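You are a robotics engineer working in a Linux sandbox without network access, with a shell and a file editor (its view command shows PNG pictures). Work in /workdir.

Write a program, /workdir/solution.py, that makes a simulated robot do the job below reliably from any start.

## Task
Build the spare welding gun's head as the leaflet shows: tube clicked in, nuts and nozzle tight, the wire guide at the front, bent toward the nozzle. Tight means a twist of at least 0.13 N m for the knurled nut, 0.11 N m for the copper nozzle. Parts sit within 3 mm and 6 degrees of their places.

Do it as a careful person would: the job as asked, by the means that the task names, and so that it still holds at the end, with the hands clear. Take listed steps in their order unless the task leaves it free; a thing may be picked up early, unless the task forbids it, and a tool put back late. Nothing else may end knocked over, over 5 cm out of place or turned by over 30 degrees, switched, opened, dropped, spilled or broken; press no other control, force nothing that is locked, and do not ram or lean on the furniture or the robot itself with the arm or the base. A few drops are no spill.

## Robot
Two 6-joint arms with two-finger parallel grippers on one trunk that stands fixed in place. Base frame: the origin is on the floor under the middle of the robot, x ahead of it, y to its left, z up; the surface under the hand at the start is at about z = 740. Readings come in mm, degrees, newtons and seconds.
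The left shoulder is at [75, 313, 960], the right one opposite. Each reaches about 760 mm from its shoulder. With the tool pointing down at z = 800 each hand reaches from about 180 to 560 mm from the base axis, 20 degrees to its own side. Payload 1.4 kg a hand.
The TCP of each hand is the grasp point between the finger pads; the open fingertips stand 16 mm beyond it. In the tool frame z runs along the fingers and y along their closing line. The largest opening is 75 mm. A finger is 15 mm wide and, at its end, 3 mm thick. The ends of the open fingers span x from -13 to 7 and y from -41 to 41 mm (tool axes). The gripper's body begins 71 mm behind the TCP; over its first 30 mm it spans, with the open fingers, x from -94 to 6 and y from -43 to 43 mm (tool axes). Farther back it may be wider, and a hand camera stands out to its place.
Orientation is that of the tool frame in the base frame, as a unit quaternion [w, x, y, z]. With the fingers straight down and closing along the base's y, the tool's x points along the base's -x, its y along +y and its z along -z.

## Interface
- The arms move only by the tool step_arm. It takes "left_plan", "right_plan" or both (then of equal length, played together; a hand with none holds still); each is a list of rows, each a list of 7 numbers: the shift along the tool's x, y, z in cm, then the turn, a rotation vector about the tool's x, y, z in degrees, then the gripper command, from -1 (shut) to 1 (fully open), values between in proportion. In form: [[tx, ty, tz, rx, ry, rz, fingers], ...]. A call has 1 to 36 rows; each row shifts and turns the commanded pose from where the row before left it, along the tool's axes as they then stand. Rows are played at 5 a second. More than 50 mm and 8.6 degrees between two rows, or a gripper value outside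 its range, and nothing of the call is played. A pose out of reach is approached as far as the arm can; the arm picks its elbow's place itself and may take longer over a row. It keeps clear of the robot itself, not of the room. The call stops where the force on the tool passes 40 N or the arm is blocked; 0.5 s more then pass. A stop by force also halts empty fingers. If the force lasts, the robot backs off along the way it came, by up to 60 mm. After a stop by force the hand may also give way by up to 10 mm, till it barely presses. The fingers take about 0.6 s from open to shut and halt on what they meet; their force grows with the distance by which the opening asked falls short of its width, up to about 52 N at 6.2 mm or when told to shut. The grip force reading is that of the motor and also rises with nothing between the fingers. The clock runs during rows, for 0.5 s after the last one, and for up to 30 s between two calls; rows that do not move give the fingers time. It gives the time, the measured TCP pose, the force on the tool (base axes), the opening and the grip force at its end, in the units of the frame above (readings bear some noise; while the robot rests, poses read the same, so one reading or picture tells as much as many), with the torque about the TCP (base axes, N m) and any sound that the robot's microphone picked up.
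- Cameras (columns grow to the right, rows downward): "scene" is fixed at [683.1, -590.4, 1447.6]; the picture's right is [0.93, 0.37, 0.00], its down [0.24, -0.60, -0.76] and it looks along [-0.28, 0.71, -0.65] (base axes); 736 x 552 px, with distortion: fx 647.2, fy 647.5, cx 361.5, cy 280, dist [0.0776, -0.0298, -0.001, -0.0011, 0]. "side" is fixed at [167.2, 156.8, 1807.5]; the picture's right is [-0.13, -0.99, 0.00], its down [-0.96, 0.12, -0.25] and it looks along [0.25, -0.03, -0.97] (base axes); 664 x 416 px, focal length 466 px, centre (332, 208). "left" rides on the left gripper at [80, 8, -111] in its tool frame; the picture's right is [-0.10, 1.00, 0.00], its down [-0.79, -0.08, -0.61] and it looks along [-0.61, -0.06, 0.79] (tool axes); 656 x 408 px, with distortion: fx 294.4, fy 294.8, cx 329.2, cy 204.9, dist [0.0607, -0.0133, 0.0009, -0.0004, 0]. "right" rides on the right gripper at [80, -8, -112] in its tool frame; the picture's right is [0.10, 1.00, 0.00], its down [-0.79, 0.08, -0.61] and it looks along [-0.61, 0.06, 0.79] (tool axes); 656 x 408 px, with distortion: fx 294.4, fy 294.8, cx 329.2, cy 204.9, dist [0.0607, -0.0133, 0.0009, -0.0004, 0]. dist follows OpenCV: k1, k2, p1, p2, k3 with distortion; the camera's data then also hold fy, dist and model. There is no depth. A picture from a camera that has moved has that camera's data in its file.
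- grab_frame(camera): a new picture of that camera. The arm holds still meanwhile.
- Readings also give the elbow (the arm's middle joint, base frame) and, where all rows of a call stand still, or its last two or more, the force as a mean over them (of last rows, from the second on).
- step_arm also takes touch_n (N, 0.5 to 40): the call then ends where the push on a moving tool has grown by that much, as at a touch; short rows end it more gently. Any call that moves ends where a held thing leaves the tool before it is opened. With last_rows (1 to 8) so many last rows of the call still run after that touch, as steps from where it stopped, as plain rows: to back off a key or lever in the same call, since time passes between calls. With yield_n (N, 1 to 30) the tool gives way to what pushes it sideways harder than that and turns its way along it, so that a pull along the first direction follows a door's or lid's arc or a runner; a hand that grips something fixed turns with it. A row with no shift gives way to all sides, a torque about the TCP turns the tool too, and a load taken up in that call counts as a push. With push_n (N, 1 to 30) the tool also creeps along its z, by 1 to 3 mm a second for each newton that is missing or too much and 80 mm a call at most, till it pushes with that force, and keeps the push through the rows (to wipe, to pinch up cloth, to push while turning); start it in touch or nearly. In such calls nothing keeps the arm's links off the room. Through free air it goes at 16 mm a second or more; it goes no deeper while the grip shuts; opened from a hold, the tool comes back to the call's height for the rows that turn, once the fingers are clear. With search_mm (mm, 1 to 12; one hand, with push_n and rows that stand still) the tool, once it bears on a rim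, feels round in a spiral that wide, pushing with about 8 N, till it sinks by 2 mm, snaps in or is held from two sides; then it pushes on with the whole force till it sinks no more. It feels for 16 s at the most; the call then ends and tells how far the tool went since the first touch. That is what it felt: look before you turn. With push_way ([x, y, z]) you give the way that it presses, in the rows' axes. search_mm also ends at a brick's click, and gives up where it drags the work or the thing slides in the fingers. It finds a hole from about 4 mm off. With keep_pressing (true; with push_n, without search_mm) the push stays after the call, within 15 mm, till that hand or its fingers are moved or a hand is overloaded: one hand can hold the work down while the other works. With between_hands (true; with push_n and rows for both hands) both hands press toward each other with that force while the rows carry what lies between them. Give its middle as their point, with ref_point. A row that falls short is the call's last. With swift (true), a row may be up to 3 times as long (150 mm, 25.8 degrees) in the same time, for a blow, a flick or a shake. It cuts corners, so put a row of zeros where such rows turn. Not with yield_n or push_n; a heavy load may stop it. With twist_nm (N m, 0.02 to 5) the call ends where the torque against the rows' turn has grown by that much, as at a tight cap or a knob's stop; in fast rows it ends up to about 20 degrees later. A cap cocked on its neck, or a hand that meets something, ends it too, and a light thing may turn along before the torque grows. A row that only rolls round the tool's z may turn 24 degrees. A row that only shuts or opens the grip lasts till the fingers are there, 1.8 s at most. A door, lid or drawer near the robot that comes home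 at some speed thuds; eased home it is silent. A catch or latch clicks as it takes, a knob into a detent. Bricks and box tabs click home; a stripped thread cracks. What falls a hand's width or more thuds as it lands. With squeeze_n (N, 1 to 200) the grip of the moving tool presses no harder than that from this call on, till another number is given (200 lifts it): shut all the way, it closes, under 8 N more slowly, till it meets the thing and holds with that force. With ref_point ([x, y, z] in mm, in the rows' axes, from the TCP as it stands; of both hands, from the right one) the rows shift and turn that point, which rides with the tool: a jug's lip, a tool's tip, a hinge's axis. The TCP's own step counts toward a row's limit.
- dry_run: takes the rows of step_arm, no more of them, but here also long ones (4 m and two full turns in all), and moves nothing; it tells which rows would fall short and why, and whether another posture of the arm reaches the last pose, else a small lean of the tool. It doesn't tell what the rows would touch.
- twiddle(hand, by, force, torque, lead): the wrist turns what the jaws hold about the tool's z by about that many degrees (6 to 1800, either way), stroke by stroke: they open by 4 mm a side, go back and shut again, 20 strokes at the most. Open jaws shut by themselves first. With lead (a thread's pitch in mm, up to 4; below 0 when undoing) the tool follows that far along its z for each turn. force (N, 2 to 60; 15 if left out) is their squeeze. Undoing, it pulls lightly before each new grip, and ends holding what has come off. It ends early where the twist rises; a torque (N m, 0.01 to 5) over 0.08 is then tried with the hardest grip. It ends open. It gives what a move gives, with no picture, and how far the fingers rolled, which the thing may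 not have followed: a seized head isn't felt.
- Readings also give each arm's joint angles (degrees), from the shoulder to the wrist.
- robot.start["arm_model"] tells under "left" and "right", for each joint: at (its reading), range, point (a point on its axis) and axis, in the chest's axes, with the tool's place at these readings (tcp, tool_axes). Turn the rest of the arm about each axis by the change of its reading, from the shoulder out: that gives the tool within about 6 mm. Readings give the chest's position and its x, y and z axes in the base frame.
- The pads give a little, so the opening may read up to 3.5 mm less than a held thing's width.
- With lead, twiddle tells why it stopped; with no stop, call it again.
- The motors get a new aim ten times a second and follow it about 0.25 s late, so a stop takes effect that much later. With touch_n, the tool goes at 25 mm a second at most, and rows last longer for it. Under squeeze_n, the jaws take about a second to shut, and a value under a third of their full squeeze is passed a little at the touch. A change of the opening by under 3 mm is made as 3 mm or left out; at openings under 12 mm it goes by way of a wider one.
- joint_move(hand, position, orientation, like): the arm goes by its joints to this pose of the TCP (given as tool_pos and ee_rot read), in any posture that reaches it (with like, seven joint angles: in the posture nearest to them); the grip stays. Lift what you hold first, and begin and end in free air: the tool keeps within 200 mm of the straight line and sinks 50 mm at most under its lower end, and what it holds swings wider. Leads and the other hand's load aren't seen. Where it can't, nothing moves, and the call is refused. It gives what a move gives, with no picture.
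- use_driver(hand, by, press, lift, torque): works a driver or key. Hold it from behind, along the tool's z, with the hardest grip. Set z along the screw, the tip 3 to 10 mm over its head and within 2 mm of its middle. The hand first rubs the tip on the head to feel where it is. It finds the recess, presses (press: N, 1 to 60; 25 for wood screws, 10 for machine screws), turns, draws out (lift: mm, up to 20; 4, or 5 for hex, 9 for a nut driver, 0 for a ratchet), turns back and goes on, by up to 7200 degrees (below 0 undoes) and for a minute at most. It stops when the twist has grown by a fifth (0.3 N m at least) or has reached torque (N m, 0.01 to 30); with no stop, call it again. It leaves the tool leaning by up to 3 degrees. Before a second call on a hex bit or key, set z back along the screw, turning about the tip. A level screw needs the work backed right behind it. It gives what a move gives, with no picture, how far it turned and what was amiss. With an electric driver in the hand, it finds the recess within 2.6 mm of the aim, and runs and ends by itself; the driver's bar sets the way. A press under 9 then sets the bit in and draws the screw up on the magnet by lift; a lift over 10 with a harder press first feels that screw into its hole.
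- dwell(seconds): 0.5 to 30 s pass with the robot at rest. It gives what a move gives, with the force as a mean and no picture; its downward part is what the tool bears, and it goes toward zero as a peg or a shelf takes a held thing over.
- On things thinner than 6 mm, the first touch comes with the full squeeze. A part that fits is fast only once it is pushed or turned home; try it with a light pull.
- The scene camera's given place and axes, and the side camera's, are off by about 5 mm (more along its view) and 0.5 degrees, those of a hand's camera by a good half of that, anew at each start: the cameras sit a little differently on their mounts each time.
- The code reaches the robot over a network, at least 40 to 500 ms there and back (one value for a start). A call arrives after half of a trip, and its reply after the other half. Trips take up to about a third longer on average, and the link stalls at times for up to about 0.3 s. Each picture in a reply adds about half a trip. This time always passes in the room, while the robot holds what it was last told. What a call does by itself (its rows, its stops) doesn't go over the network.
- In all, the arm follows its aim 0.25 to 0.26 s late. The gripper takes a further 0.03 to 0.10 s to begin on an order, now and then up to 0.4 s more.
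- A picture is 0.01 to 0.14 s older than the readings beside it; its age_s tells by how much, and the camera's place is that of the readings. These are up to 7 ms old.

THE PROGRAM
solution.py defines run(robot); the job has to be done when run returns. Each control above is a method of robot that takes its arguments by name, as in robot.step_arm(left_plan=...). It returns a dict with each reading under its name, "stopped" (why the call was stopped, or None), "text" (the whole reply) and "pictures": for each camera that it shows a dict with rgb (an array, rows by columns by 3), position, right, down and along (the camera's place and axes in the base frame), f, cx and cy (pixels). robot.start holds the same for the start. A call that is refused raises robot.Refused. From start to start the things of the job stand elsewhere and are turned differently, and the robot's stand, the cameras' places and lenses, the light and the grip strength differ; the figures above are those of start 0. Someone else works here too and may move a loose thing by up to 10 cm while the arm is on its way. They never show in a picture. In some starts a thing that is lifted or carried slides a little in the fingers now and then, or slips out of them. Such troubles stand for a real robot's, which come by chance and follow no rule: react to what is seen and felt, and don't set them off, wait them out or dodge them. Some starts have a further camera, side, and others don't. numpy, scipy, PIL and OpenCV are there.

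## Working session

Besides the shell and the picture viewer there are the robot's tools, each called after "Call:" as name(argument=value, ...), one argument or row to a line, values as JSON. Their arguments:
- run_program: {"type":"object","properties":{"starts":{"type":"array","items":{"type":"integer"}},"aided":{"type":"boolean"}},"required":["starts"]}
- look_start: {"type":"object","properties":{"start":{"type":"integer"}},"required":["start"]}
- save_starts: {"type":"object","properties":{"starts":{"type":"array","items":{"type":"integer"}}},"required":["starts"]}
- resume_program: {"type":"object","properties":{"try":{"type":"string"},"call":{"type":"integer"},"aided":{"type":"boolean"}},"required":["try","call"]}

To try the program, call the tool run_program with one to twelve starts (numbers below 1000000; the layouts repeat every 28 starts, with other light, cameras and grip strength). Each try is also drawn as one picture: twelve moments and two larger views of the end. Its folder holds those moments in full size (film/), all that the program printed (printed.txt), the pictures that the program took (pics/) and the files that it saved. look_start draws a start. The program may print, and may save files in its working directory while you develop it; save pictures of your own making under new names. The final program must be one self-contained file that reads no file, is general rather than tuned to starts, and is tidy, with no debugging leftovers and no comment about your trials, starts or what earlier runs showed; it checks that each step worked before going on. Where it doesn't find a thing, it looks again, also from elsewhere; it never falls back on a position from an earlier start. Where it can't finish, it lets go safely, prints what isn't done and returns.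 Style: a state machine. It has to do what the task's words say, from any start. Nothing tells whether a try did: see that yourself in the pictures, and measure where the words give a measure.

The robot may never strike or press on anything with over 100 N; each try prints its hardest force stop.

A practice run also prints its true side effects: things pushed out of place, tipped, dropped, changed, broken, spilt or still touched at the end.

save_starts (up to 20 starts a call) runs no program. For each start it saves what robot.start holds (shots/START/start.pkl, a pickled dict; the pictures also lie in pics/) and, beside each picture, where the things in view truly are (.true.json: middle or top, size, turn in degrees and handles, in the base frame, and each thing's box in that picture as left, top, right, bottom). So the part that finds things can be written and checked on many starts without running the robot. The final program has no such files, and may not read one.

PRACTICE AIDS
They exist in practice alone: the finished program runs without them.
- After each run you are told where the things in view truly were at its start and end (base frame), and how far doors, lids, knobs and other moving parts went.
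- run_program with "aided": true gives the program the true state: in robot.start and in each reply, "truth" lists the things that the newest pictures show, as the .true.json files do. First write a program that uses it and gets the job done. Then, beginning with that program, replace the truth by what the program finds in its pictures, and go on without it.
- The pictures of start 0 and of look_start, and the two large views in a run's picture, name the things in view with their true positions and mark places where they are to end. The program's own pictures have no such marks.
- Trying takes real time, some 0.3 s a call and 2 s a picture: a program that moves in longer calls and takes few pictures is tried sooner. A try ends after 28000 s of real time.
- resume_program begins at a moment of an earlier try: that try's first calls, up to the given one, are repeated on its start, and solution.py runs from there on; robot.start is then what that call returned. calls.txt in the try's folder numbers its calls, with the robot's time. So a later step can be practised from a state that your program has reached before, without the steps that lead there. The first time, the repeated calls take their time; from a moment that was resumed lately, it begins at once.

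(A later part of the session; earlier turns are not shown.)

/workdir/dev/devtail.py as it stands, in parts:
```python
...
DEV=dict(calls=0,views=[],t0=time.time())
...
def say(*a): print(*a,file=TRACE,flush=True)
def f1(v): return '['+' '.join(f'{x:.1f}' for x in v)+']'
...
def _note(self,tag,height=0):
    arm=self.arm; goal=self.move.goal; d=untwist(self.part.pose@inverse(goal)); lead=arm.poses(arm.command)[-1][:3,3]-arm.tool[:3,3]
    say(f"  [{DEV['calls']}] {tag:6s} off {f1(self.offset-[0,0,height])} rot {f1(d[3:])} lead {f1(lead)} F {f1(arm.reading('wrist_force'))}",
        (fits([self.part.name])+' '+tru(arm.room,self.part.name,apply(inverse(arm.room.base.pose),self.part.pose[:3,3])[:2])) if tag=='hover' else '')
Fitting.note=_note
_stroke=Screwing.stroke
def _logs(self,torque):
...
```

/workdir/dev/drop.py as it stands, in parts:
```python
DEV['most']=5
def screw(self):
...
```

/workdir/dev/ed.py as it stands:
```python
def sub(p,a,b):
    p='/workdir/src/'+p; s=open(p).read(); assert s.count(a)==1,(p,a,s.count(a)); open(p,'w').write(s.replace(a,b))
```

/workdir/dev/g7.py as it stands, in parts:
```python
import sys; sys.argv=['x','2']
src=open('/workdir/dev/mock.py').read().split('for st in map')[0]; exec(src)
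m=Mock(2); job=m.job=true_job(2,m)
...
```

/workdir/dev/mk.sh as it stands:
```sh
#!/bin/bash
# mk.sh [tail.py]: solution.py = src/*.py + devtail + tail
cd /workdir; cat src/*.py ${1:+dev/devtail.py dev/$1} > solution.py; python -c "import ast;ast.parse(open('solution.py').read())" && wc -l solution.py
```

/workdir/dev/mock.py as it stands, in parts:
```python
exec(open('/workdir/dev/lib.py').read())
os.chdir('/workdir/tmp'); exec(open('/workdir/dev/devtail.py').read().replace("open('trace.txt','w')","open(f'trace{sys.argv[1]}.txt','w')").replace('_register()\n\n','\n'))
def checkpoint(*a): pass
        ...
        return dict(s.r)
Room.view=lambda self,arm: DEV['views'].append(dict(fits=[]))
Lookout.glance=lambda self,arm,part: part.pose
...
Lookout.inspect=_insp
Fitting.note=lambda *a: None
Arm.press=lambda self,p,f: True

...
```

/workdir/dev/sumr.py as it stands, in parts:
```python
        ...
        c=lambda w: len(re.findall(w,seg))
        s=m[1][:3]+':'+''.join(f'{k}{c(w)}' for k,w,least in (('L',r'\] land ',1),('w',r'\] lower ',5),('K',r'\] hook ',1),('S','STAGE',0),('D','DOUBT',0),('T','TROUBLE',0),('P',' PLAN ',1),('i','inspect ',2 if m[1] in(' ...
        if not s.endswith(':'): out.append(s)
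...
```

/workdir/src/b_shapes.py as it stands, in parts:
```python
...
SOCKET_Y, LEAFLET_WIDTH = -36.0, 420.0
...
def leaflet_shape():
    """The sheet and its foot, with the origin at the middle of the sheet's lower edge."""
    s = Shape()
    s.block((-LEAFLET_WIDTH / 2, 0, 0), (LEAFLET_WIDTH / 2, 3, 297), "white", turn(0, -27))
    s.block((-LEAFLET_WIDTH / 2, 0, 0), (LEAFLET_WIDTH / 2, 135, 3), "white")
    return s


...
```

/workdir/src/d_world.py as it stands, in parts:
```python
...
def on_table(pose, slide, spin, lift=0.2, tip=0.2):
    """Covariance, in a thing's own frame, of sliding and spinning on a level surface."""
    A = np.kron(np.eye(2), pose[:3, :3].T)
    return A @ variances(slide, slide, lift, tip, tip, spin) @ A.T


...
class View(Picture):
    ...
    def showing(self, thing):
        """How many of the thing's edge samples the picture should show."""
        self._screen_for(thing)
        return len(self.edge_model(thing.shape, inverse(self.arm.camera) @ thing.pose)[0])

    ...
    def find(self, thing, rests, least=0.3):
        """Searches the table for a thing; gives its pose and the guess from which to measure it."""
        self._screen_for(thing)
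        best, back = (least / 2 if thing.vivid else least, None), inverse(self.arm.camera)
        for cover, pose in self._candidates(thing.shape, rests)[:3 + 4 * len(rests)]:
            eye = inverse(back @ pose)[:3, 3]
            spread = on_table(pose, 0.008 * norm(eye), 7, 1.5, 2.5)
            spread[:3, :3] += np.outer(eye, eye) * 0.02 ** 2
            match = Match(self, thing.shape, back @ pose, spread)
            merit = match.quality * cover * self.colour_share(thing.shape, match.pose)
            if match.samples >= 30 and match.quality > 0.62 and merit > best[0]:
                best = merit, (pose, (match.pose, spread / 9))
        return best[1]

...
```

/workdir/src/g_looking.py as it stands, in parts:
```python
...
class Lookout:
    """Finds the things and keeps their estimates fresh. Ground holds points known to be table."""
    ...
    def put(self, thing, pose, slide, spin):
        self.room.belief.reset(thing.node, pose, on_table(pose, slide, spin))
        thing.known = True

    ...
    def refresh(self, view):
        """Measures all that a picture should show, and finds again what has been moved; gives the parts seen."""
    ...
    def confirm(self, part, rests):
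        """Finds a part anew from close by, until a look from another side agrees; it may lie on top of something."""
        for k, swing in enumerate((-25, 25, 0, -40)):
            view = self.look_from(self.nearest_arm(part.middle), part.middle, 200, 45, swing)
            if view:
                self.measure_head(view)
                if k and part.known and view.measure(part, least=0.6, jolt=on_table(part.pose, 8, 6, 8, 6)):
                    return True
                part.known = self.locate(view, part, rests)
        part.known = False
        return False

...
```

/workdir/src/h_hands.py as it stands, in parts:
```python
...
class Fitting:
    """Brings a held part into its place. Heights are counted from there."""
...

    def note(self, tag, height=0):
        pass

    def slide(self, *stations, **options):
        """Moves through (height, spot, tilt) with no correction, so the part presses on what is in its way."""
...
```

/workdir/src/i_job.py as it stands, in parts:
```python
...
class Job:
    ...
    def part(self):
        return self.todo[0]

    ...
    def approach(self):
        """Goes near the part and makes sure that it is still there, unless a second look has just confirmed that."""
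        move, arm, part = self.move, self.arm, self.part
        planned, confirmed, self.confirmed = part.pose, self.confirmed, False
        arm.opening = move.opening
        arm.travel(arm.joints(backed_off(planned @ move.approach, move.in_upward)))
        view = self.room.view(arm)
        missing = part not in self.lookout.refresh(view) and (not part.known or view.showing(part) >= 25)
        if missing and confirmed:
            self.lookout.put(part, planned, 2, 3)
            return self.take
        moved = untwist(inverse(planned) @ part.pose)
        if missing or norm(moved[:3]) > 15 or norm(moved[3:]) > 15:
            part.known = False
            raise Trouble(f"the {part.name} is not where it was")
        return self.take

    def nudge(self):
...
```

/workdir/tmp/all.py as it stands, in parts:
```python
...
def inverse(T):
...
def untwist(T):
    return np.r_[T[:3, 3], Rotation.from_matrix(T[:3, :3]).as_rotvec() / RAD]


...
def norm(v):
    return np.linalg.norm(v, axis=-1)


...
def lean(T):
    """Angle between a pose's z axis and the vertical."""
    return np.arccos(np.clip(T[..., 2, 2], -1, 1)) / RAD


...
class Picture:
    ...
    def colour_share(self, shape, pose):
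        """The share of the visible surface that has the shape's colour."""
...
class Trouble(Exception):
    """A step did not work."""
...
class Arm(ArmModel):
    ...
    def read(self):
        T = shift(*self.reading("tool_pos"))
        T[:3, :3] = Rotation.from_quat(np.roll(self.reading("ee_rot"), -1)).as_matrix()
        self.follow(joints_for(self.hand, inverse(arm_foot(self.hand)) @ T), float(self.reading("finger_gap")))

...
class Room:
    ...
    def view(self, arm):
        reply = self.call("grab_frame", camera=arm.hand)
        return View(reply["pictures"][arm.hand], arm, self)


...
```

View /workdir/tmp/a.png

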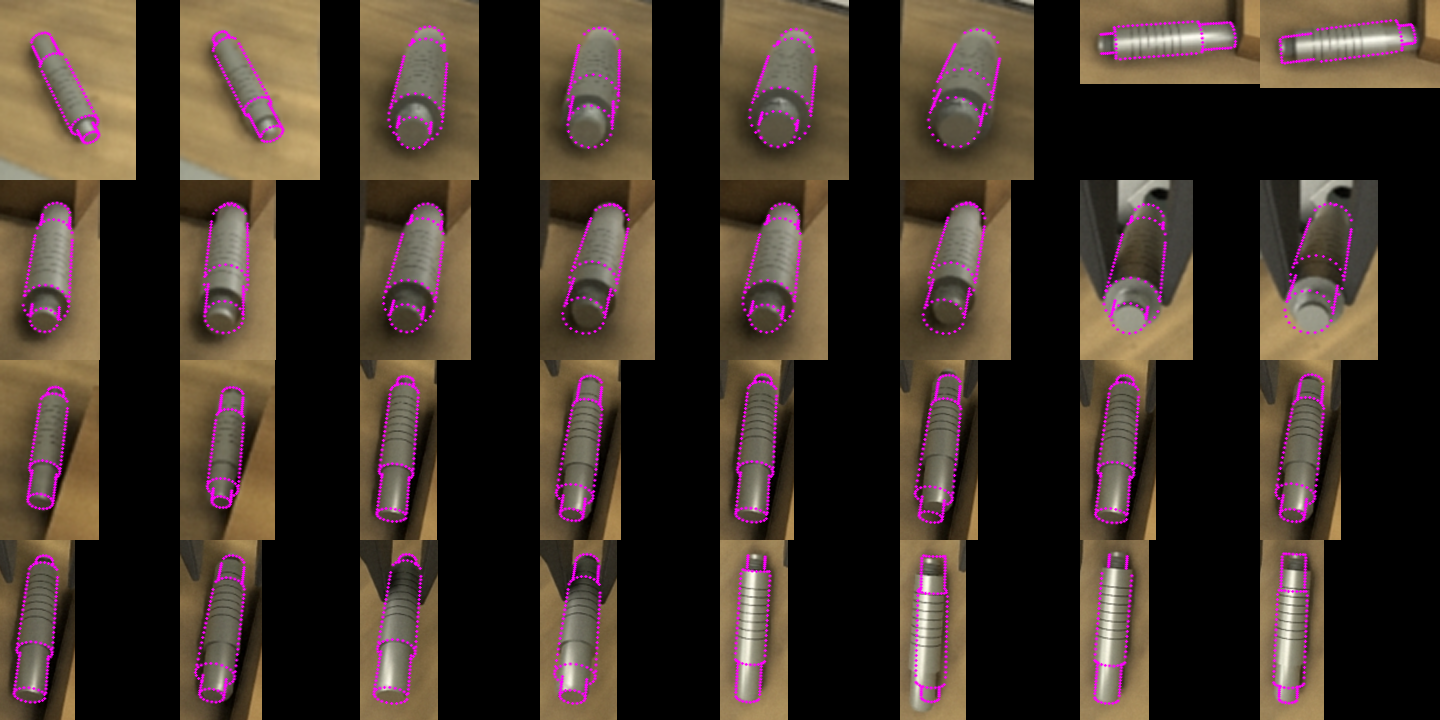

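```bash
cd /workdir/dev; cat > e9.py <<'E'
from ed import sub
import re
sub('b_shapes.py','(LEAFLET_WIDTH / 2, 135, 3)','(LEAFLET_WIDTH / 2, 220, 3)')
sub('g_looking.py','least=0.6, jolt=on_table(part.pose, 8, 6, 8, 6)','least=0.68, jolt=on_table(part.pose, 8, 6, 8, 6)')
sub('d_world.py','''        best, back = (least / 2 if thing.vivid else least, None), inverse(self.arm.camera)
''','''        best, back = (0, None), inverse(self.arm.camera)
''')
sub('d_world.py','''            merit = match.quality * cover * self.colour_share(thing.shape, match.pose)
            if match.samples >= 30 and match.quality > 0.62 and merit > best[0]:
                best = merit, (pose, (match.pose, spread / 9))
''','''            merit = match.quality * cover * self.colour_share(thing.shape, match.pose) * (1 + thing.vivid)
            if match.samples >= 30 and match.quality > 0.62 and merit > least and merit * match.quality > best[0]:
                best = merit * match.quality, (pose, (match.pose, spread / 9))
''')
sub('i_job.py','''        missing = part not in self.lookout.refresh(view) and (not part.known or view.showing(part) >= 25)
        if missing and confirmed:
            self.lookout.put(part, planned, 2, 3)
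            return self.take
        moved = untwist(inverse(planned) @ part.pose)
        if missing or norm(moved[:3]) > 15 or norm(moved[3:]) > 15:
            part.known = False
            raise Trouble(f"the {part.name} is not where it was")
        return self.take
''','''        expected = view.showing(part) >= 25
        if part not in self.lookout.refresh(view) and expected:
            if not confirmed:
                part.known = False
                raise Trouble(f"the {part.name} is not where it was")
            self.lookout.put(part, planned, 2, 3)
        return self.take
''')
p='/workdir/src/h_hands.py'; s=open(p).read()
s=s.replace('''    def note(self, tag, height=0):
        pass

''','')
s=re.sub(r' *self\.note\(.*\)\n','',s); open(p,'w').write(s)
p='/workdir/dev/devtail.py'; s=open(p).read()
s=s.replace('''Fitting.note=_note
''','''import sys as _sys
_slide=Fitting.slide
def _logsl(self,*st,**o):
    _slide(self,*st,**o); _note(self,_sys._getframe(1).f_code.co_name[:6],st[-1][0])
Fitting.slide=_logsl
_hover=Fitting.hover
def _logh(self,mouth,*a):
    c=DEV['calls']
    try: _hover(self,mouth,*a)
    finally: _note(self,'hover',mouth); DEV['h']=DEV['calls']-c
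Fitting.hover=_logh
_confirm=Lookout.confirm
def _logc(self,part,rests):
    n=len(DEV['views']); p0=part.middle; r=_confirm(self,part,rests)
    say(f"  [{DEV['calls']}] confirm {r} v{n}..{len(DEV['views'])-1} from {f1(p0)} to {f1(part.middle)} lean {lean(part.pose):.0f}",' | '.join(' '.join(f"q{f[3]:.2f}{'' if f[2] else 'X'}" for f in v['fits'] if f[0]==part.name) for v in DEV['views'][n:])); return r
Lookout.confirm=_logc
_push=best_push
def best_push(room,part,seed):
    arm,s,e=_push(room,part,seed); say(f"  push {arm.hand} from {f1(s[:3,3])} by {f1((e-s)[:3,3])} tilt {180-lean(s):.0f}"); return arm,s,e
''')
open(p,'w').write(s)
p='/workdir/dev/sumr.py'; s=open(p).read()
s=s.replace(r"('K',r'\] hook ',1)",r"('K',r'\] hook_o',1),('N',' NUDGE',0),('C','confirm False',0),('!','DROPPED',0)").replace(r"('d',r'\] drawn',1),","").replace(r"('L',r'\] land ',1)",r"('L',r'\] land ',2)")
open(p,'w').write(s)
p='/workdir/dev/mock.py'; s=open(p).read()
s=s.replace("Fitting.note=lambda *a: None\n","_note=lambda *a: None\n").replace("Room.view=lambda self,arm: DEV['views'].append(dict(fits=[]))","class FV:\n    def showing(s,p): return 100\nRoom.view=lambda self,arm: DEV['views'].append(dict(fits=[])) or FV()")
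open(p,'w').write(s)
E
python e9.py; grep -n "note" ../src/*.py; sed -n '/def approach/,/def take/p' ../src/i_job.py; (python mock.py 0 &  python mock.py 5; wait); grep -h width ../tmp/trace0.txt | cut -c1-130
```

```text
    def approach(self):
        """Goes near the part and makes sure that it is still there, unless a second look has just confirmed that."""
        move, arm, part = self.move, self.arm, self.part
        planned, confirmed, self.confirmed = part.pose, self.confirmed, False
        arm.opening = move.opening
        arm.travel(arm.joints(backed_off(planned @ move.approach, move.in_upward)))
        view = self.room.view(arm)
        expected = view.showing(part) >= 25
        if part not in self.lookout.refresh(view) and expected:
            if not confirmed:
                part.known = False
                raise Trouble(f"the {part.name} is not where it was")
            self.lookout.put(part, planned, 2, 3)
        return self.take

    def nudge(self):
        """Shifts a part that neither hand can take where it lies."""
        self.arm, start, end = best_push(self.room, self.part, self.troubles)
        arm = self.arm
        arm.opening = 0.0
        arm.travel(arm.joints(backed_off(start, True)))
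        self.lookout.measure_head(self.room.view(arm))
        arm.glide(backed_off(start, True, 10), pace=8)
        arm.settle(start, 3, 1.5, 3)
        arm.glide(end, pace=5, gain=0)
        arm.glide(backed_off(arm.tool, True), gain=0)
        return self.find

    def take(self):
5 ['end: calls 245 t=511.7000000000013 real=69 todo 0']
0 ['end: calls 261 t=540.1000000000012 real=81 todo 0']
  left width 40 open 58 tilt 20->20 tcp [-3.6 0.0 21.7] FIT at [-234.0 -144.0 -0.1] lean 0
  left width 40 open 58 tilt 24->24 tcp [8.3 -0.0 19.8] FIT at [-193.0 40.0 -0.1] lean 0
  left width 40 open 58 tilt 24->24 tcp [7.5 -0.0 19.5] FIT at [-332.0 5.0 -0.2] lean 0
  left width 40 open 58 tilt 32->32 tcp [-10.2 0.0 19.2] FIT at [-291.0 116.0 -0.1] lean 0
  left width 40 open 58 tilt 24->24 tcp [-8.3 0.0 19.8] FIT at [-105.0 -130.0 -0.1] lean 0
  left width 20 open 38 tilt 20->20 tcp [-0.4 0.3 22.3] FIT at [-119.0 -50.0 0.0] lean 0
  left width 20 open 38 tilt 28->28 tcp [2.6 2.6 21.6] FIT at [-19.0 -120.0 0.0] lean 0
  right width 15 open 33 tilt 36->36 tcp [-1.1 -1.1 48.8] FIT at [250.0 -15.0 7.5] lean 0
  left width 17.7 open 36 tilt 20->20 tcp [0.0 -22.6 20.4] STAGE [-100.0 -120.0] at [-100.8 51.5 0.0] lean 0
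  left width 17.7 open 36 tilt 32->32 tcp [-0.0 -39.1 19.2] FIT at [-100.0 -120.0 0.0] lean 0
  right width 22 open 40 tilt 28->80 tcp [0.0 7.2 6.2] FIT at [328.9 -103.7 14.9] lean 108
  right width 13 open 31 tilt 36->36 tcp [-0.0 -8.7 40.5] FIT at [250.0 54.3 7.4] lean 0
```

```bash
cd /workdir/dev; sed -i "s/DEV\['most'\]=5/DEV['most']=7/" drop.py; ./mk.sh drop.py
```

```text
2351 solution.py
```

Call:
run_program(
  starts=[51,53,54,57,59,67,56,58,60,62,63,64],
)

```text
start 51: the program ran to its end; ended at 481 s after 290 calls; force stops 0; side effects: none; picture: runs/049_start51/film.png
truly, at the start (base frame, mm): collimator lens middle [508.0, 150.0, 746.0], turned -86.0 degrees; focus lens middle [299.0, 159.0, 746.0], turned 78.0 degrees; seal frame middle [621.0, 166.0, 744.0], turned 133.0 degrees; cover glass middle [508.0, 276.0, 746.0], turned 12.0 degrees; front plate middle [628.0, 0.0, 752.0], turned -7.0 degrees; guide arm middle [422.0, 154.0, 746.0], turned -52.0 degrees; wire guide middle [561.0, -232.0, 800.0], turned -90.0 degrees; knurled nut middle [341.0, -66.0, 750.0], turned -95.0 degrees; knurled nut middle [396.0, 46.0, 750.0], turned -30.0 degrees; scale tube middle [483.0, -232.0, 783.0], turned -90.0 degrees; copper nozzle middle [406.0, -208.0, 749.0], turned -135.0 degrees
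truly, at the end (base frame, mm): collimator lens middle [498.0, 18.0, 828.0], turned -90.0 degrees; focus lens middle [498.0, 18.0, 840.0], turned 90.0 degrees; seal frame middle [498.0, 17.0, 850.0], turned 90.0 degrees; cover glass middle [498.0, 17.0, 861.0], turned -90.0 degrees; front plate middle [498.0, 17.0, 879.0], turned -90.0 degrees; guide arm middle [422.0, 154.0, 746.0], turned -52.0 degrees; wire guide middle [561.0, -232.0, 800.0], turned -90.0 degrees; knurled nut middle [498.0, 44.0, 894.0], turned -64.0 degrees; knurled nut middle [366.0, 36.0, 750.0], turned -90.0 degrees; scale tube middle [483.0, -232.0, 783.0], turned -90.0 degrees; copper nozzle middle [406.0, -208.0, 749.0], turned -135.0 degrees; blue work t-shirt middle [496.0, -609.0, 777.0], its own corners (two of the hem, then the upper outer ends) [[397.0, -649.0, 742.0], [490.0, -575.0, 743.0], [405.0, -495.0, 741.0], [448.0, -665.0, 741.0]], the middle of its top edge [603.0, -506.0, 742.0], 14% lying open
dropped focus lens [-64. -72. 168.]
[79] Trouble in fit: the focus lens slipped out of the fingers.
[147] Trouble in approach: the cover glass is not where it was.
dropped knurled nut [  59. -120.   90.]
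[230] Trouble in fit: the knurled nut slipped out of the fingers.
[268] Trouble in plan: neither hand can take the knurled nut.
[271] Trouble in nudge: neither hand can push the knurled nut.
[274] Trouble in plan: neither hand can take the knurled nut.
[277] Trouble in nudge: neither hand can push the knurled nut.
[280] Trouble in plan: neither hand can take the knurled nut.
[283] Trouble in nudge: neither hand can push the knurled nut.
[286] Trouble in plan: neither hand can take the knurled nut.
[289] Trouble in nudge: neither hand can push the knurled nut.
end: calls 290 t=480.8 real=950 todo 5

start 53: the program ran to its end; ended at 1018 s after 507 calls; force stops 0; side effects: none; picture: runs/049_start53/film.png
truly, at the start (base frame, mm): collimator lens middle [623.0, 328.0, 746.0], turned -13.0 degrees; focus lens middle [636.0, 219.0, 746.0], turned 96.0 degrees; seal frame middle [384.0, 330.0, 744.0], turned -172.0 degrees; cover glass middle [479.0, 421.0, 746.0], turned 141.0 degrees; front plate middle [328.0, 142.0, 752.0], turned -172.0 degrees; guide arm middle [377.0, -188.0, 746.0], turned -57.0 degrees; wire guide middle [561.0, -132.0, 800.0], turned -90.0 degrees; knurled nut middle [354.0, 263.0, 750.0], turned 164.0 degrees; knurled nut middle [323.0, 60.0, 750.0], turned 30.0 degrees; scale tube middle [483.0, -132.0, 783.0], turned -90.0 degrees; copper nozzle middle [392.0, 1.0, 758.0], turned -120.0 degrees; blue work t-shirt middle [496.0, -508.0, 777.0], its own corners (two of the hem, then the upper outer ends) [[398.0, -548.0, 742.0], [491.0, -475.0, 743.0], [405.0, -395.0, 741.0], [448.0, -565.0, 741.0]], the middle of its top edge [603.0, -406.0, 742.0], 14% lying open
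truly, at the end (base frame, mm): collimator lens middle [498.0, 118.0, 828.0], turned -90.0 degrees; focus lens middle [498.0, 118.0, 840.0], turned 90.0 degrees; seal frame middle [498.0, 118.0, 850.0], turned -90.0 degrees; cover glass middle [498.0, 118.0, 861.0], turned -90.0 degrees; front plate middle [498.0, 118.0, 879.0], turned 90.0 degrees; guide arm middle [482.0, 117.0, 885.0], turned -90.0 degrees; wire guide middle [468.0, 117.0, 924.0], turned -90.0 degrees; knurled nut middle [498.0, 92.0, 894.0], turned -103.0 degrees; knurled nut middle [498.0, 144.0, 894.0], turned 94.0 degrees; scale tube middle [497.0, 118.0, 909.0], turned 130.0 degrees; copper nozzle middle [497.0, 118.0, 958.0], turned -64.0 degrees; blue work t-shirt middle [496.0, -508.0, 777.0], its own corners (two of the hem, then the upper outer ends) [[398.0, -548.0, 742.0], [491.0, -475.0, 743.0], [405.0, -395.0, 741.0], [448.0, -565.0, 741.0]], the middle of its top edge [603.0, -406.0, 742.0], 14% lying open
dropped front plate [  -5. -111.  158.]
[146] Trouble in fit: the front plate slipped out of the fingers.
dropped scale tube [129.   1. 153.]
[256] Trouble in fit: the scale tube slipped out of the fingers.
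[303] Trouble in fit: the scale tube cannot be brought over its place.
[315] Trouble in approach: the scale tube is not where it was.
dropped guide arm [245. -77.  91.]
[375] Trouble in fit: the guide arm slipped out of the fingers.
end: calls 507 t=1017.9 real=2158 todo 0

start 54: the program ran to its end; ended at 879 s after 529 calls; force stops 0; side effects: none; picture: runs/049_start54/film.png
truly, at the start (base frame, mm): collimator lens middle [400.0, 161.0, 746.0], turned -103.0 degrees; focus lens middle [577.0, 235.0, 746.0], turned -90.0 degrees; seal frame middle [308.0, 145.0, 744.0], turned 137.0 degrees; cover glass middle [602.0, 45.0, 746.0], turned -74.0 degrees; front plate middle [402.0, 265.0, 752.0], turned -41.0 degrees; guide arm middle [607.0, -81.0, 746.0], turned -93.0 degrees; wire guide middle [561.0, -282.0, 800.0], turned -90.0 degrees; knurled nut middle [381.0, -43.0, 750.0], turned -87.0 degrees; knurled nut middle [380.0, -106.0, 750.0], turned -135.0 degrees; scale tube middle [483.0, -282.0, 783.0], turned -90.0 degrees; copper nozzle middle [441.0, -195.0, 749.0], turned -16.0 degrees
truly, at the end (base frame, mm): collimator lens middle [498.0, -32.0, 828.0], turned -90.0 degrees; focus lens middle [498.0, -32.0, 840.0], turned -90.0 degrees; seal frame middle [498.0, -32.0, 850.0], turned 90.0 degrees; cover glass middle [498.0, -32.0, 861.0], turned -90.0 degrees; front plate middle [497.0, -33.0, 879.0], turned -90.0 degrees; guide arm middle [482.0, -33.0, 885.0], turned -89.0 degrees; wire guide middle [469.0, -34.0, 925.0], turned -91.0 degrees; knurled nut middle [498.0, -58.0, 894.0], turned 11.0 degrees; knurled nut middle [498.0, -6.0, 894.0], turned 98.0 degrees; scale tube middle [497.0, -33.0,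 909.0], turned -38.0 degrees; copper nozzle middle [497.0, -33.0, 958.0], turned 26.0 degrees; blue work t-shirt middle [496.0, -659.0, 777.0], its own corners (two of the hem, then the upper outer ends) [[397.0, -699.0, 742.0], [490.0, -625.0, 743.0], [405.0, -545.0, 741.0], [448.0, -715.0, 741.0]], the middle of its top edge [603.0, -556.0, 742.0], 14% lying open
[63] Trouble in take: the focus lens slipped out of the fingers.
dropped knurled nut [  40. -104.   87.]
[203] Trouble in fit: the knurled nut slipped out of the fingers.
dropped scale tube [154.   7. 118.]
[285] Trouble in fit: the scale tube slipped out of the fingers.
dropped guide arm [ 46. 104. 170.]
[348] Trouble in fit: the guide arm slipped out of the fingers.
dropped copper nozzle [ 158. -100.  178.]
[400] Trouble in fit: the copper nozzle slipped out of the fingers.
dropped wire guide [209.  51.  81.]
[447] Trouble in fit: the wire guide slipped out of the fingers.
end: calls 529 t=878.7 real=1919 todo 0

start 57: the program ran to its end; ended at 2023 s after 1043 calls; force stops 0; side effects: none; picture: runs/049_start57/film.png
truly, at the start (base frame, mm): collimator lens middle [435.0, 195.0, 746.0], turned -94.0 degrees; focus lens middle [666.0, -38.0, 746.0], turned 112.0 degrees; seal frame middle [532.0, 402.0, 744.0], turned -131.0 degrees; cover glass middle [629.0, 257.0, 746.0], turned 87.0 degrees; front plate middle [543.0, 229.0, 752.0], turned -6.0 degrees; guide arm middle [512.0, -112.0, 746.0], turned -154.0 degrees; wire guide middle [611.0, -232.0, 800.0], turned -90.0 degrees; knurled nut middle [450.0, 61.0, 750.0], turned -111.0 degrees; knurled nut middle [446.0, -146.0, 750.0], turned -128.0 degrees; scale tube middle [533.0, -232.0, 783.0], turned -90.0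 degrees; copper nozzle middle [409.0, -197.0, 758.0], turned -119.0 degrees; blue work t-shirt middle [546.0, -609.0, 777.0], its own corners (two of the hem, then the upper outer ends) [[447.0, -649.0, 742.0], [540.0, -575.0, 743.0], [455.0, -495.0, 741.0], [498.0, -665.0, 741.0]], the middle of its top edge [653.0, -506.0, 742.0], 14% lying open
truly, at the end (base frame, mm): collimator lens middle [548.0, 18.0, 828.0], turned 90.0 degrees; focus lens middle [548.0, 18.0, 840.0], turned 91.0 degrees; seal frame middle [548.0, 17.0, 850.0], turned -90.0 degrees; cover glass middle [548.0, 18.0, 861.0], turned 90.0 degrees; front plate middle [548.0, 17.0, 879.0], turned -90.0 degrees; guide arm middle [512.0, -112.0, 746.0], turned -154.0 degrees; wire guide middle [611.0, -232.0, 800.0], turned -90.0 degrees; knurled nut middle [548.0, -8.0, 894.0], turned -123.0 degrees; knurled nut middle [548.0, 44.0, 894.0], turned -137.0 degrees; scale tube middle [573.0, -125.0, 748.0], turned -46.0 degrees; copper nozzle middle [409.0, -197.0, 758.0], turned -119.0 degrees; blue work t-shirt middle [546.0, -609.0, 777.0], its own corners (two of the hem, then the upper outer ends) [[447.0, -649.0, 742.0], [540.0, -575.0, 743.0], [455.0, -495.0, 741.0], [498.0, -665.0, 741.0]], the middle of its top edge [653.0, -506.0, 742.0], 14% lying open
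[37] Trouble in take: the collimator lens slipped out of the fingers.
[79] Trouble in fit: the collimator lens slipped out of the fingers.
dropped focus lens [ 58. 116. 130.]
[152] Trouble in fit: the focus lens slipped out of the fingers.
[175] Trouble in set_down: the focus lens slipped out of the fingers.
[281] Trouble in fit: the cover glass slipped out of the fingers.
dropped scale tube [213.  -1.  78.]
[460] Trouble in fit: the scale tube slipped out of the fingers.
[544] Trouble in find: the scale tube was not found.
[627] Trouble in find: the scale tube was not found.
[710] Trouble in find: the scale tube was not found.
[793] Trouble in find: the scale tube was not found.
[876] Trouble in find: the scale tube was not found.
[959] Trouble in find: the scale tube was not found.
[1042] Trouble in find: the scale tube was not found.
end: calls 1043 t=2023.0 real=3159 todo 4

start 59: the program ran to its end; ended at 1089 s after 642 calls; force stops 0; side effects: none; picture: runs/049_start59/film.png
truly, at the start (base frame, mm): collimator lens middle [618.0, 73.0, 746.0], turned 21.0 degrees; focus lens middle [477.0, 316.0, 746.0], turned -155.0 degrees; seal frame middle [366.0, 237.0, 744.0], turned -48.0 degrees; cover glass middle [569.0, 288.0, 746.0], turned -80.0 degrees; front plate middle [542.0, 188.0, 752.0], turned -142.0 degrees; guide arm middle [370.0, -335.0, 746.0], turned -24.0 degrees; wire guide middle [561.0, -232.0, 800.0], turned -90.0 degrees; knurled nut middle [461.0, 181.0, 750.0], turned -27.0 degrees; knurled nut middle [379.0, 61.0, 750.0], turned -77.0 degrees; scale tube middle [483.0, -232.0, 783.0], turned -90.0 degrees; copper nozzle middle [321.0, -225.0, 758.0], turned -104.0 degrees
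truly, at the end (base frame, mm): collimator lens middle [498.0, 18.0, 828.0], turned 90.0 degrees; focus lens middle [498.0, 17.0, 840.0], turned 90.0 degrees; seal frame middle [498.0, 17.0, 850.0], turned 90.0 degrees; cover glass middle [498.0, 18.0, 861.0], turned -90.0 degrees; front plate middle [498.0, 17.0, 879.0], turned 90.0 degrees; guide arm middle [482.0, 17.0, 885.0], turned -90.0 degrees; wire guide middle [591.0, -52.0, 755.0], turned -126.0 degrees; knurled nut middle [498.0, -8.0, 894.0], turned -158.0 degrees; knurled nut middle [498.0, 44.0, 894.0], turned 154.0 degrees; scale tube middle [498.0, 17.0, 909.0], turned 111.0 degrees; copper nozzle middle [498.0, 17.0, 958.0], turned 120.0 degrees; blue work t-shirt middle [496.0, -609.0, 777.0], its own corners (two of the hem, then the upper outer ends) [[397.0, -649.0, 742.0], [490.0, -575.0, 743.0], [405.0, -495.0, 741.0], [448.0, -665.0, 741.0]], the middle of its top edge [603.0, -506.0, 742.0], 14% lying open
[28] Trouble in approach: the collimator lens is not where it was.
dropped scale tube [216.  -2.  76.]
[248] Trouble in fit: the scale tube slipped out of the fingers.
[257] Trouble in plan: neither hand can take the scale tube.
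dropped guide arm [266. -38. 103.]
[317] Trouble in fit: the guide arm slipped out of the fingers.
[353] Trouble in take: something is in the way of the right hand.
[426] Trouble in take: the copper nozzle slipped out of the fingers.
dropped copper nozzle [244. -79.  57.]
[449] Trouble in fit: the copper nozzle slipped out of the fingers.
dropped wire guide [123.  20. 149.]
[498] Trouble in fit: the wire guide slipped out of the fingers.
[507] Trouble in plan: neither hand can take the wire guide.
[526] Trouble in plan: neither hand can take the wire guide.
[565] Trouble in plan: neither hand can take the wire guide.
[584] Trouble in plan: neither hand can take the wire guide.
[603] Trouble in plan: neither hand can take the wire guide.
[622] Trouble in plan: neither hand can take the wire guide.
[641] Trouble in plan: neither hand can take the wire guide.
end: calls 642 t=1088.5 real=2242 todo 1

start 67: the program ran to its end; ended at 1158 s after 747 calls; force stops 0; side effects: none; picture: runs/049_start67/film.png
truly, at the start (base frame, mm): collimator lens middle [653.0, -18.0, 746.0], turned 64.0 degrees; focus lens middle [568.0, 278.0, 746.0], turned 32.0 degrees; seal frame middle [355.0, 5.0, 744.0], turned 109.0 degrees; cover glass middle [447.0, 303.0, 746.0], turned 73.0 degrees; front plate middle [441.0, 147.0, 752.0], turned -169.0 degrees; guide arm middle [499.0, -72.0, 746.0], turned -125.0 degrees; wire guide middle [611.0, -182.0, 800.0], turned -90.0 degrees; knurled nut middle [532.0, 173.0, 750.0], turned -68.0 degrees; knurled nut middle [420.0, -24.0, 750.0], turned -116.0 degrees; scale tube middle [533.0, -182.0, 783.0], turned -90.0 degrees; copper nozzle middle [330.0, -111.0, 758.0], turned -102.0 degrees
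truly, at the end (base frame, mm): collimator lens middle [548.0, 67.0, 828.0], turned 90.0 degrees; focus lens middle [548.0, 67.0, 840.0], turned 90.0 degrees; seal frame middle [548.0, 67.0, 850.0], turned 91.0 degrees; cover glass middle [548.0, 67.0, 861.0], turned 91.0 degrees; front plate middle [548.0, 68.0, 879.0], turned -90.0 degrees; guide arm middle [532.0, 68.0, 885.0], turned -90.0 degrees; wire guide middle [637.0, 48.0, 746.0], turned -54.0 degrees; knurled nut middle [548.0, 42.0, 894.0], turned -112.0 degrees; knurled nut middle [548.0, 94.0, 894.0], turned -159.0 degrees; scale tube middle [547.0, 68.0, 910.0], turned 131.0 degrees; copper nozzle middle [547.0, 68.0, 959.0], turned -108.0 degrees; blue work t-shirt middle [546.0, -559.0, 777.0], its own corners (two of the hem, then the upper outer ends) [[447.0, -599.0, 742.0], [540.0, -525.0, 743.0], [455.0, -445.0, 741.0], [498.0, -615.0, 741.0]], the middle of its top edge [653.0, -456.0, 742.0], 14% lying open
dropped scale tube [236. -13.  99.]
[268] Trouble in fit: the scale tube slipped out of the fingers.
[321] Trouble in plan: neither hand can take the scale tube.
dropped guide arm [135. -52. 173.]
[401] Trouble in fit: the guide arm slipped out of the fingers.
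[583] Trouble in fit: the copper nozzle cannot be brought over its place.
dropped wire guide [183.  42.  94.]
[645] Trouble in fit: the wire guide slipped out of the fingers.
[664] Trouble in plan: neither hand can take the wire guide.
[684] Trouble in plan: neither hand can take the wire guide.
[704] Trouble in plan: neither hand can take the wire guide.
[722] Trouble in plan: neither hand can take the wire guide.
[739] Trouble in plan: neither hand can take the wire guide.
[742] Trouble in nudge: neither hand can push the wire guide.
[745] Trouble in plan: neither hand can take the wire guide.
end: calls 747 t=1157.6 real=3064 todo 1

start 56: the program ran to its end; ended at 776 s after 446 calls; force stops 0; side effects: none; picture: runs/049_start56/film.png
truly, at the start (base frame, mm): collimator lens middle [354.0, 302.0, 746.0], turned 110.0 degrees; focus lens middle [538.0, 261.0, 746.0], turned 149.0 degrees; seal frame middle [503.0, 400.0, 744.0], turned 180.0 degrees; cover glass middle [614.0, 359.0, 746.0], turned 39.0 degrees; front plate middle [368.0, 173.0, 752.0], turned -41.0 degrees; guide arm middle [563.0, 161.0, 746.0], turned 60.0 degrees; wire guide middle [561.0, -182.0, 800.0], turned -90.0 degrees; knurled nut middle [448.0, 187.0, 750.0], turned -75.0 degrees; knurled nut middle [378.0, 87.0, 750.0], turned 177.0 degrees; scale tube middle [483.0, -182.0, 783.0], turned -90.0 degrees; copper nozzle middle [397.0, -244.0, 749.0], turned 171.0 degrees
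truly, at the end (base frame, mm): collimator lens middle [498.0, 67.0, 828.0], turned -90.0 degrees; focus lens middle [498.0, 67.0, 840.0], turned 90.0 degrees; seal frame middle [498.0, 68.0, 850.0], turned 90.0 degrees; cover glass middle [498.0, 68.0, 861.0], turned -90.0 degrees; front plate middle [498.0, 67.0, 879.0], turned -90.0 degrees; guide arm middle [482.0, 66.0, 885.0], turned -88.0 degrees; wire guide middle [469.0, 66.0, 925.0], turned -89.0 degrees; knurled nut middle [498.0, 42.0, 894.0], turned -59.0 degrees; knurled nut middle [498.0, 94.0, 894.0], turned 4.0 degrees; scale tube middle [498.0, 67.0, 909.0], turned 131.0 degrees; copper nozzle middle [498.0, 67.0, 958.0], turned -149.0 degrees; blue work t-shirt middle [496.0, -559.0, 777.0], its own corners (two of the hem, then the upper outer ends) [[397.0, -599.0, 742.0], [490.0, -525.0, 743.0], [405.0, -445.0, 741.0], [448.0, -615.0, 741.0]], the middle of its top edge [603.0, -456.0, 742.0], 14% lying open
dropped scale tube [242. -10.  59.]
[228] Trouble in fit: the scale tube slipped out of the fingers.
dropped copper nozzle [114. -50. 241.]
[327] Trouble in fit: the copper nozzle slipped out of the fingers.
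dropped wire guide [219.  50.  72.]
[381] Trouble in fit: the wire guide slipped out of the fingers.
end: calls 446 t=775.9 real=1618 todo 0

start 58: the program ran to its end; ended at 891 s after 518 calls; force stops 0; side effects: none; picture: runs/049_start58/film.png
truly, at the start (base frame, mm): collimator lens middle [597.0, 242.0, 746.0], turned -99.0 degrees; focus lens middle [413.0, 352.0, 746.0], turned -126.0 degrees; seal frame middle [384.0, 52.0, 744.0], turned -17.0 degrees; cover glass middle [604.0, 412.0, 746.0], turned -39.0 degrees; front plate middle [443.0, 186.0, 752.0], turned 17.0 degrees; guide arm middle [610.0, -74.0, 746.0], turned -4.0 degrees; wire guide middle [561.0, -182.0, 800.0], turned -90.0 degrees; knurled nut middle [405.0, 112.0, 750.0], turned -115.0 degrees; knurled nut middle [357.0, -43.0, 750.0], turned 37.0 degrees; scale tube middle [483.0, -182.0, 783.0], turned -90.0 degrees; copper nozzle middle [377.0, -142.0, 758.0], turned -87.0 degrees
truly, at the end (base frame, mm): collimator lens middle [498.0, 68.0, 828.0], turned 90.0 degrees; focus lens middle [498.0, 67.0, 840.0], turned -90.0 degrees; seal frame middle [498.0, 67.0, 850.0], turned -90.0 degrees; cover glass middle [498.0, 68.0, 861.0], turned -91.0 degrees; front plate middle [498.0, 68.0, 879.0], turned -90.0 degrees; guide arm middle [481.0, 69.0, 885.0], turned -91.0 degrees; wire guide middle [469.0, 69.0, 925.0], turned -91.0 degrees; knurled nut middle [498.0, 42.0, 894.0], turned 128.0 degrees; knurled nut middle [498.0, 94.0, 894.0], turned -37.0 degrees; scale tube middle [498.0, 68.0, 909.0], turned 34.0 degrees; copper nozzle middle [497.0, 68.0, 958.0], turned -67.0 degrees; blue work t-shirt middle [496.0, -559.0, 777.0], its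 own corners (two of the hem, then the upper outer ends) [[397.0, -599.0, 742.0], [490.0, -525.0, 743.0], [405.0, -445.0, 741.0], [448.0, -615.0, 741.0]], the middle of its top edge [603.0, -457.0, 742.0], 14% lying open
dropped front plate [-92. -58. 138.]
[153] Trouble in fit: the front plate slipped out of the fingers.
dropped scale tube [ 93.   7. 163.]
[255] Trouble in fit: the scale tube slipped out of the fingers.
dropped copper nozzle [ 202. -116.   78.]
[369] Trouble in fit: the copper nozzle slipped out of the fingers.
dropped wire guide [179.  50. 105.]
[424] Trouble in fit: the wire guide slipped out of the fingers.
end: calls 518 t=890.9 real=1943 todo 0

start 60: the program ran to its end; ended at 1471 s after 836 calls; force stops 0; side effects: none; picture: runs/049_start60/film.png
truly, at the start (base frame, mm): collimator lens middle [347.0, 443.0, 746.0], turned 79.0 degrees; focus lens middle [199.0, 435.0, 746.0], turned -129.0 degrees; seal frame middle [490.0, 395.0, 744.0], turned 157.0 degrees; cover glass middle [195.0, 580.0, 746.0], turned 153.0 degrees; front plate middle [576.0, 309.0, 752.0], turned 152.0 degrees; guide arm middle [439.0, 125.0, 746.0], turned 139.0 degrees; wire guide middle [632.0, 162.0, 800.0], turned -45.0 degrees; knurled nut middle [230.0, 296.0, 750.0], turned -50.0 degrees; knurled nut middle [321.0, 257.0, 750.0], turned 81.0 degrees; scale tube middle [576.0, 107.0, 783.0], turned -45.0 degrees; copper nozzle middle [579.0, 29.0, 758.0], turned -36.0 degrees
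truly, at the end (base frame, mm): collimator lens middle [410.0, 294.0, 828.0], turned -45.0 degrees; focus lens middle [411.0, 294.0, 840.0], turned 135.0 degrees; seal frame middle [411.0, 294.0, 850.0], turned 135.0 degrees; cover glass middle [410.0, 294.0, 861.0], turned -45.0 degrees; front plate middle [410.0, 294.0, 879.0], turned 136.0 degrees; guide arm middle [439.0, 125.0, 746.0], turned 139.0 degrees; wire guide middle [632.0, 162.0, 800.0], turned -45.0 degrees; knurled nut middle [429.0, 276.0, 894.0], turned -134.0 degrees; knurled nut middle [392.0, 313.0, 894.0], turned 140.0 degrees; scale tube middle [576.0, 107.0, 783.0], turned -45.0 degrees; copper nozzle middle [579.0, 29.0, 758.0], turned -36.0 degrees; gun leaflet middle [625.0, 516.0, 873.0], turned -47.0 degrees
dropped seal frame [-20.  30. 202.]
[91] Trouble in fit: the seal frame slipped out of the fingers.
[101] Trouble in check: the seal frame does not sit in its place.
[169] Trouble in take: the front plate is not between the fingers.
[191] Trouble in fit: no clear way for the left arm.
dropped knurled nut [-38. -61. 139.]
[238] Trouble in fit: the knurled nut slipped out of the fingers.
[332] Trouble in approach: the scale tube is not where it was.
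[399] Trouble in find: the scale tube was not found.
[472] Trouble in find: the scale tube was not found.
[537] Trouble in find: the scale tube was not found.
[620] Trouble in find: the scale tube was not found.
[693] Trouble in find: the scale tube was not found.
[758] Trouble in find: the scale tube was not found.
[835] Trouble in find: the scale tube was not found.
end: calls 836 t=1471.3 real=2735 todo 4

start 62: the program ran to its end; ended at 1226 s after 664 calls; force stops 0; side effects: gh nut1 is still touched; picture: runs/049_start62/film.png
truly, at the start (base frame, mm): collimator lens middle [602.0, -122.0, 746.0], turned 162.0 degrees; focus lens middle [355.0, 195.0, 746.0], turned 116.0 degrees; seal frame middle [314.0, 16.0, 744.0], turned -25.0 degrees; cover glass middle [474.0, 311.0, 746.0], turned -89.0 degrees; front plate middle [626.0, 99.0, 752.0], turned 6.0 degrees; guide arm middle [321.0, -99.0, 746.0], turned -142.0 degrees; wire guide middle [561.0, -232.0, 800.0], turned -90.0 degrees; knurled nut middle [430.0, 136.0, 750.0], turned -108.0 degrees; knurled nut middle [429.0, -108.0, 750.0], turned -109.0 degrees; scale tube middle [483.0, -232.0, 783.0], turned -90.0 degrees; copper nozzle middle [425.0, -168.0, 758.0], turned -64.0 degrees; blue work t-shirt middle [496.0, -609.0, 777.0], its own corners (two of the hem, then the upper outer ends) [[397.0, -649.0, 742.0], [490.0, -575.0, 743.0], [405.0, -495.0, 741.0], [448.0, -665.0, 741.0]], the middle of its top edge [603.0, -506.0, 742.0], 14% lying open
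truly, at the end (base frame, mm): collimator lens middle [498.0, 18.0, 828.0], turned -90.0 degrees; focus lens middle [498.0, 17.0, 840.0], turned -90.0 degrees; seal frame middle [498.0, 17.0, 850.0], turned -90.0 degrees; cover glass middle [498.0, 18.0, 861.0], turned -90.0 degrees; front plate middle [498.0, 18.0, 879.0], turned -90.0 degrees; guide arm middle [321.0, -99.0, 746.0], turned -142.0 degrees; wire guide middle [561.0, -232.0, 800.0], turned -90.0 degrees; knurled nut middle [430.0, 136.0, 750.0], turned -108.0 degrees; knurled nut middle [95.0, -28.0, 150.0], turned -29.0 degrees; scale tube middle [483.0, -232.0, 783.0], turned -90.0 degrees; copper nozzle middle [425.0, -168.0, 758.0], turned -64.0 degrees; blue work t-shirt middle [496.0, -609.0, 777.0], its own corners (two of the hem, then the upper outer ends) [[397.0, -649.0, 742.0], [490.0, -575.0, 743.0], [405.0, -495.0, 741.0], [448.0, -665.0, 741.0]], the middle of its top edge [603.0, -506.0, 742.0], 14% lying open
[38] Trouble in take: the collimator lens slipped out of the fingers.
dropped seal frame [   5. -173.   76.]
[121] Trouble in fit: the seal frame slipped out of the fingers.
dropped knurled nut [ -1. -41. 214.]
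[221] Trouble in fit: the knurled nut slipped out of the fingers.
[293] Trouble in find: the knurled nut was not found.
[364] Trouble in find: the knurled nut was not found.
[419] Trouble in find: the knurled nut was not found.
[482] Trouble in find: the knurled nut was not found.
[537] Trouble in find: the knurled nut was not found.
[592] Trouble in find: the knurled nut was not found.
[663] Trouble in find: the knurled nut was not found.
end: calls 664 t=1225.9 real=2373 todo 6

start 63: the program ran to its end; ended at 1016 s after 538 calls; force stops 0; side effects: none; picture: runs/049_start63/film.png
truly, at the start (base frame, mm): collimator lens middle [615.0, 180.0, 746.0], turned -116.0 degrees; focus lens middle [342.0, 289.0, 746.0], turned -87.0 degrees; seal frame middle [390.0, 138.0, 744.0], turned 148.0 degrees; cover glass middle [430.0, 304.0, 746.0], turned -2.0 degrees; front plate middle [513.0, 165.0, 752.0], turned 0.0 degrees; guide arm middle [561.0, -68.0, 746.0], turned -108.0 degrees; wire guide middle [561.0, -232.0, 800.0], turned -90.0 degrees; knurled nut middle [319.0, 46.0, 750.0], turned 136.0 degrees; knurled nut middle [400.0, 68.0, 750.0], turned 78.0 degrees; scale tube middle [483.0, -232.0, 783.0], turned -90.0 degrees; copper nozzle middle [296.0, -119.0, 749.0], turned 54.0 degrees
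truly, at the end (base frame, mm): collimator lens middle [498.0, 17.0, 828.0], turned 90.0 degrees; focus lens middle [498.0, 17.0, 840.0], turned -90.0 degrees; seal frame middle [498.0, 18.0, 850.0], turned 90.0 degrees; cover glass middle [498.0, 18.0, 861.0], turned -90.0 degrees; front plate middle [498.0, 17.0, 879.0], turned -90.0 degrees; guide arm middle [481.0, 17.0, 885.0], turned -90.0 degrees; wire guide middle [469.0, 16.0, 925.0], turned -91.0 degrees; knurled nut middle [498.0, 44.0, 894.0], turned 3.0 degrees; knurled nut middle [498.0, -8.0, 894.0], turned 115.0 degrees; scale tube middle [497.0, 17.0, 909.0], turned 15.0 degrees; copper nozzle middle [497.0, 17.0, 958.0], turned 169.0 degrees; blue work t-shirt middle [496.0, -609.0, 777.0], its own corners (two of the hem, then the upper outer ends) [[397.0, -649.0, 742.0], [490.0, -575.0, 743.0], [405.0, -495.0, 741.0], [448.0, -665.0, 741.0]], the middle of its top edge [603.0, -506.0, 742.0], 14% lying open
dropped seal frame [-122. -114.   81.]
[108] Trouble in fit: the seal frame slipped out of the fingers.
dropped knurled nut [ -24. -144.   78.]
[211] Trouble in fit: the knurled nut slipped out of the fingers.
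[304] Trouble in set_down: the guide arm slipped out of the fingers.
dropped wire guide [211.  51.  79.]
[394] Trouble in fit: the wire guide slipped out of the fingers.
[405] Trouble in plan: neither hand can take the wire guide.
[423] Trouble in plan: neither hand can take the wire guide.
[442] Trouble in plan: neither hand can take the wire guide.
end: calls 538 t=1016.4 real=2156 todo 0

start 64: the program ran to its end; ended at 1386 s after 755 calls; force stops 0; side effects: none; picture: runs/049_start64/film.png
truly, at the start (base frame, mm): collimator lens middle [442.0, 168.0, 746.0], turned -125.0 degrees; focus lens middle [305.0, 93.0, 746.0], turned -108.0 degrees; seal frame middle [683.0, 335.0, 744.0], turned 171.0 degrees; cover glass middle [504.0, 329.0, 746.0], turned -178.0 degrees; front plate middle [562.0, 233.0, 752.0], turned 60.0 degrees; guide arm middle [622.0, 0.0, 746.0], turned -118.0 degrees; wire guide middle [561.0, -182.0, 800.0], turned -90.0 degrees; knurled nut middle [288.0, 17.0, 750.0], turned 101.0 degrees; knurled nut middle [416.0, -53.0, 750.0], turned 146.0 degrees; scale tube middle [483.0, -182.0, 783.0], turned -90.0 degrees; copper nozzle middle [377.0, -139.0, 758.0], turned -85.0 degrees; blue work t-shirt middle [496.0, -559.0, 777.0], its own corners (two of the hem, then the upper outer ends) [[397.0, -599.0, 742.0], [490.0, -525.0, 743.0], [405.0, -445.0, 741.0], [448.0, -615.0, 741.0]], the middle of its top edge [603.0, -456.0, 742.0], 14% lying open
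truly, at the end (base frame, mm): collimator lens middle [498.0, 67.0, 828.0], turned 90.0 degrees; focus lens middle [498.0, 67.0, 840.0], turned 90.0 degrees; seal frame middle [498.0, 67.0, 850.0], turned 90.0 degrees; cover glass middle [498.0, 67.0, 861.0], turned 90.0 degrees; front plate middle [498.0, 67.0, 879.0], turned 90.0 degrees; guide arm middle [483.0, 68.0, 885.0], turned -89.0 degrees; wire guide middle [561.0, -182.0, 800.0], turned -90.0 degrees; knurled nut middle [498.0, 94.0, 894.0], turned -58.0 degrees; knurled nut middle [498.0, 42.0, 894.0], turned 122.0 degrees; scale tube middle [384.0, 130.0, 748.0], turned 174.0 degrees; copper nozzle middle [495.0, 65.0, 909.0], turned -3.0 degrees; blue work t-shirt middle [496.0, -559.0, 777.0], its own corners (two of the hem, then the upper outer ends) [[397.0, -599.0, 742.0], [490.0, -525.0, 743.0], [405.0, -445.0, 741.0], [448.0, -615.0, 741.0]], the middle of its top edge [603.0, -456.0, 742.0], 14% lying open
dropped collimator lens [-72. -52. 150.]
[41] Trouble in fit: the collimator lens slipped out of the fingers.
[92] Trouble in approach: the focus lens is not where it was.
[172] Trouble in fit: the cover glass slipped out of the fingers.
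[217] Trouble in fit: the front plate slipped out of the fingers.
dropped scale tube [238. -10.  56.]
[352] Trouble in fit: the scale tube slipped out of the fingers.
[409] Trouble in fit: the guide arm slipped out of the fingers.
dropped copper nozzle [188. -95.  58.]
[469] Trouble in fit: the copper nozzle slipped out of the fingers.
[625] Trouble in fit: the copper nozzle cannot be brought over its place.
[630] Trouble in set_down: the left arm did not get to its goal.
[635] Trouble in set_down: the left arm did not get to its goal.
[647] Trouble in approach: the copper nozzle is not where it was.
[689] Trouble in check: the copper nozzle does not sit in its place.
[743] Trouble in find: the copper nozzle was not found.
[754] Trouble in check: the copper nozzle does not sit in its place.
end: calls 755 t=1386.1 real=2775 todo 2
```

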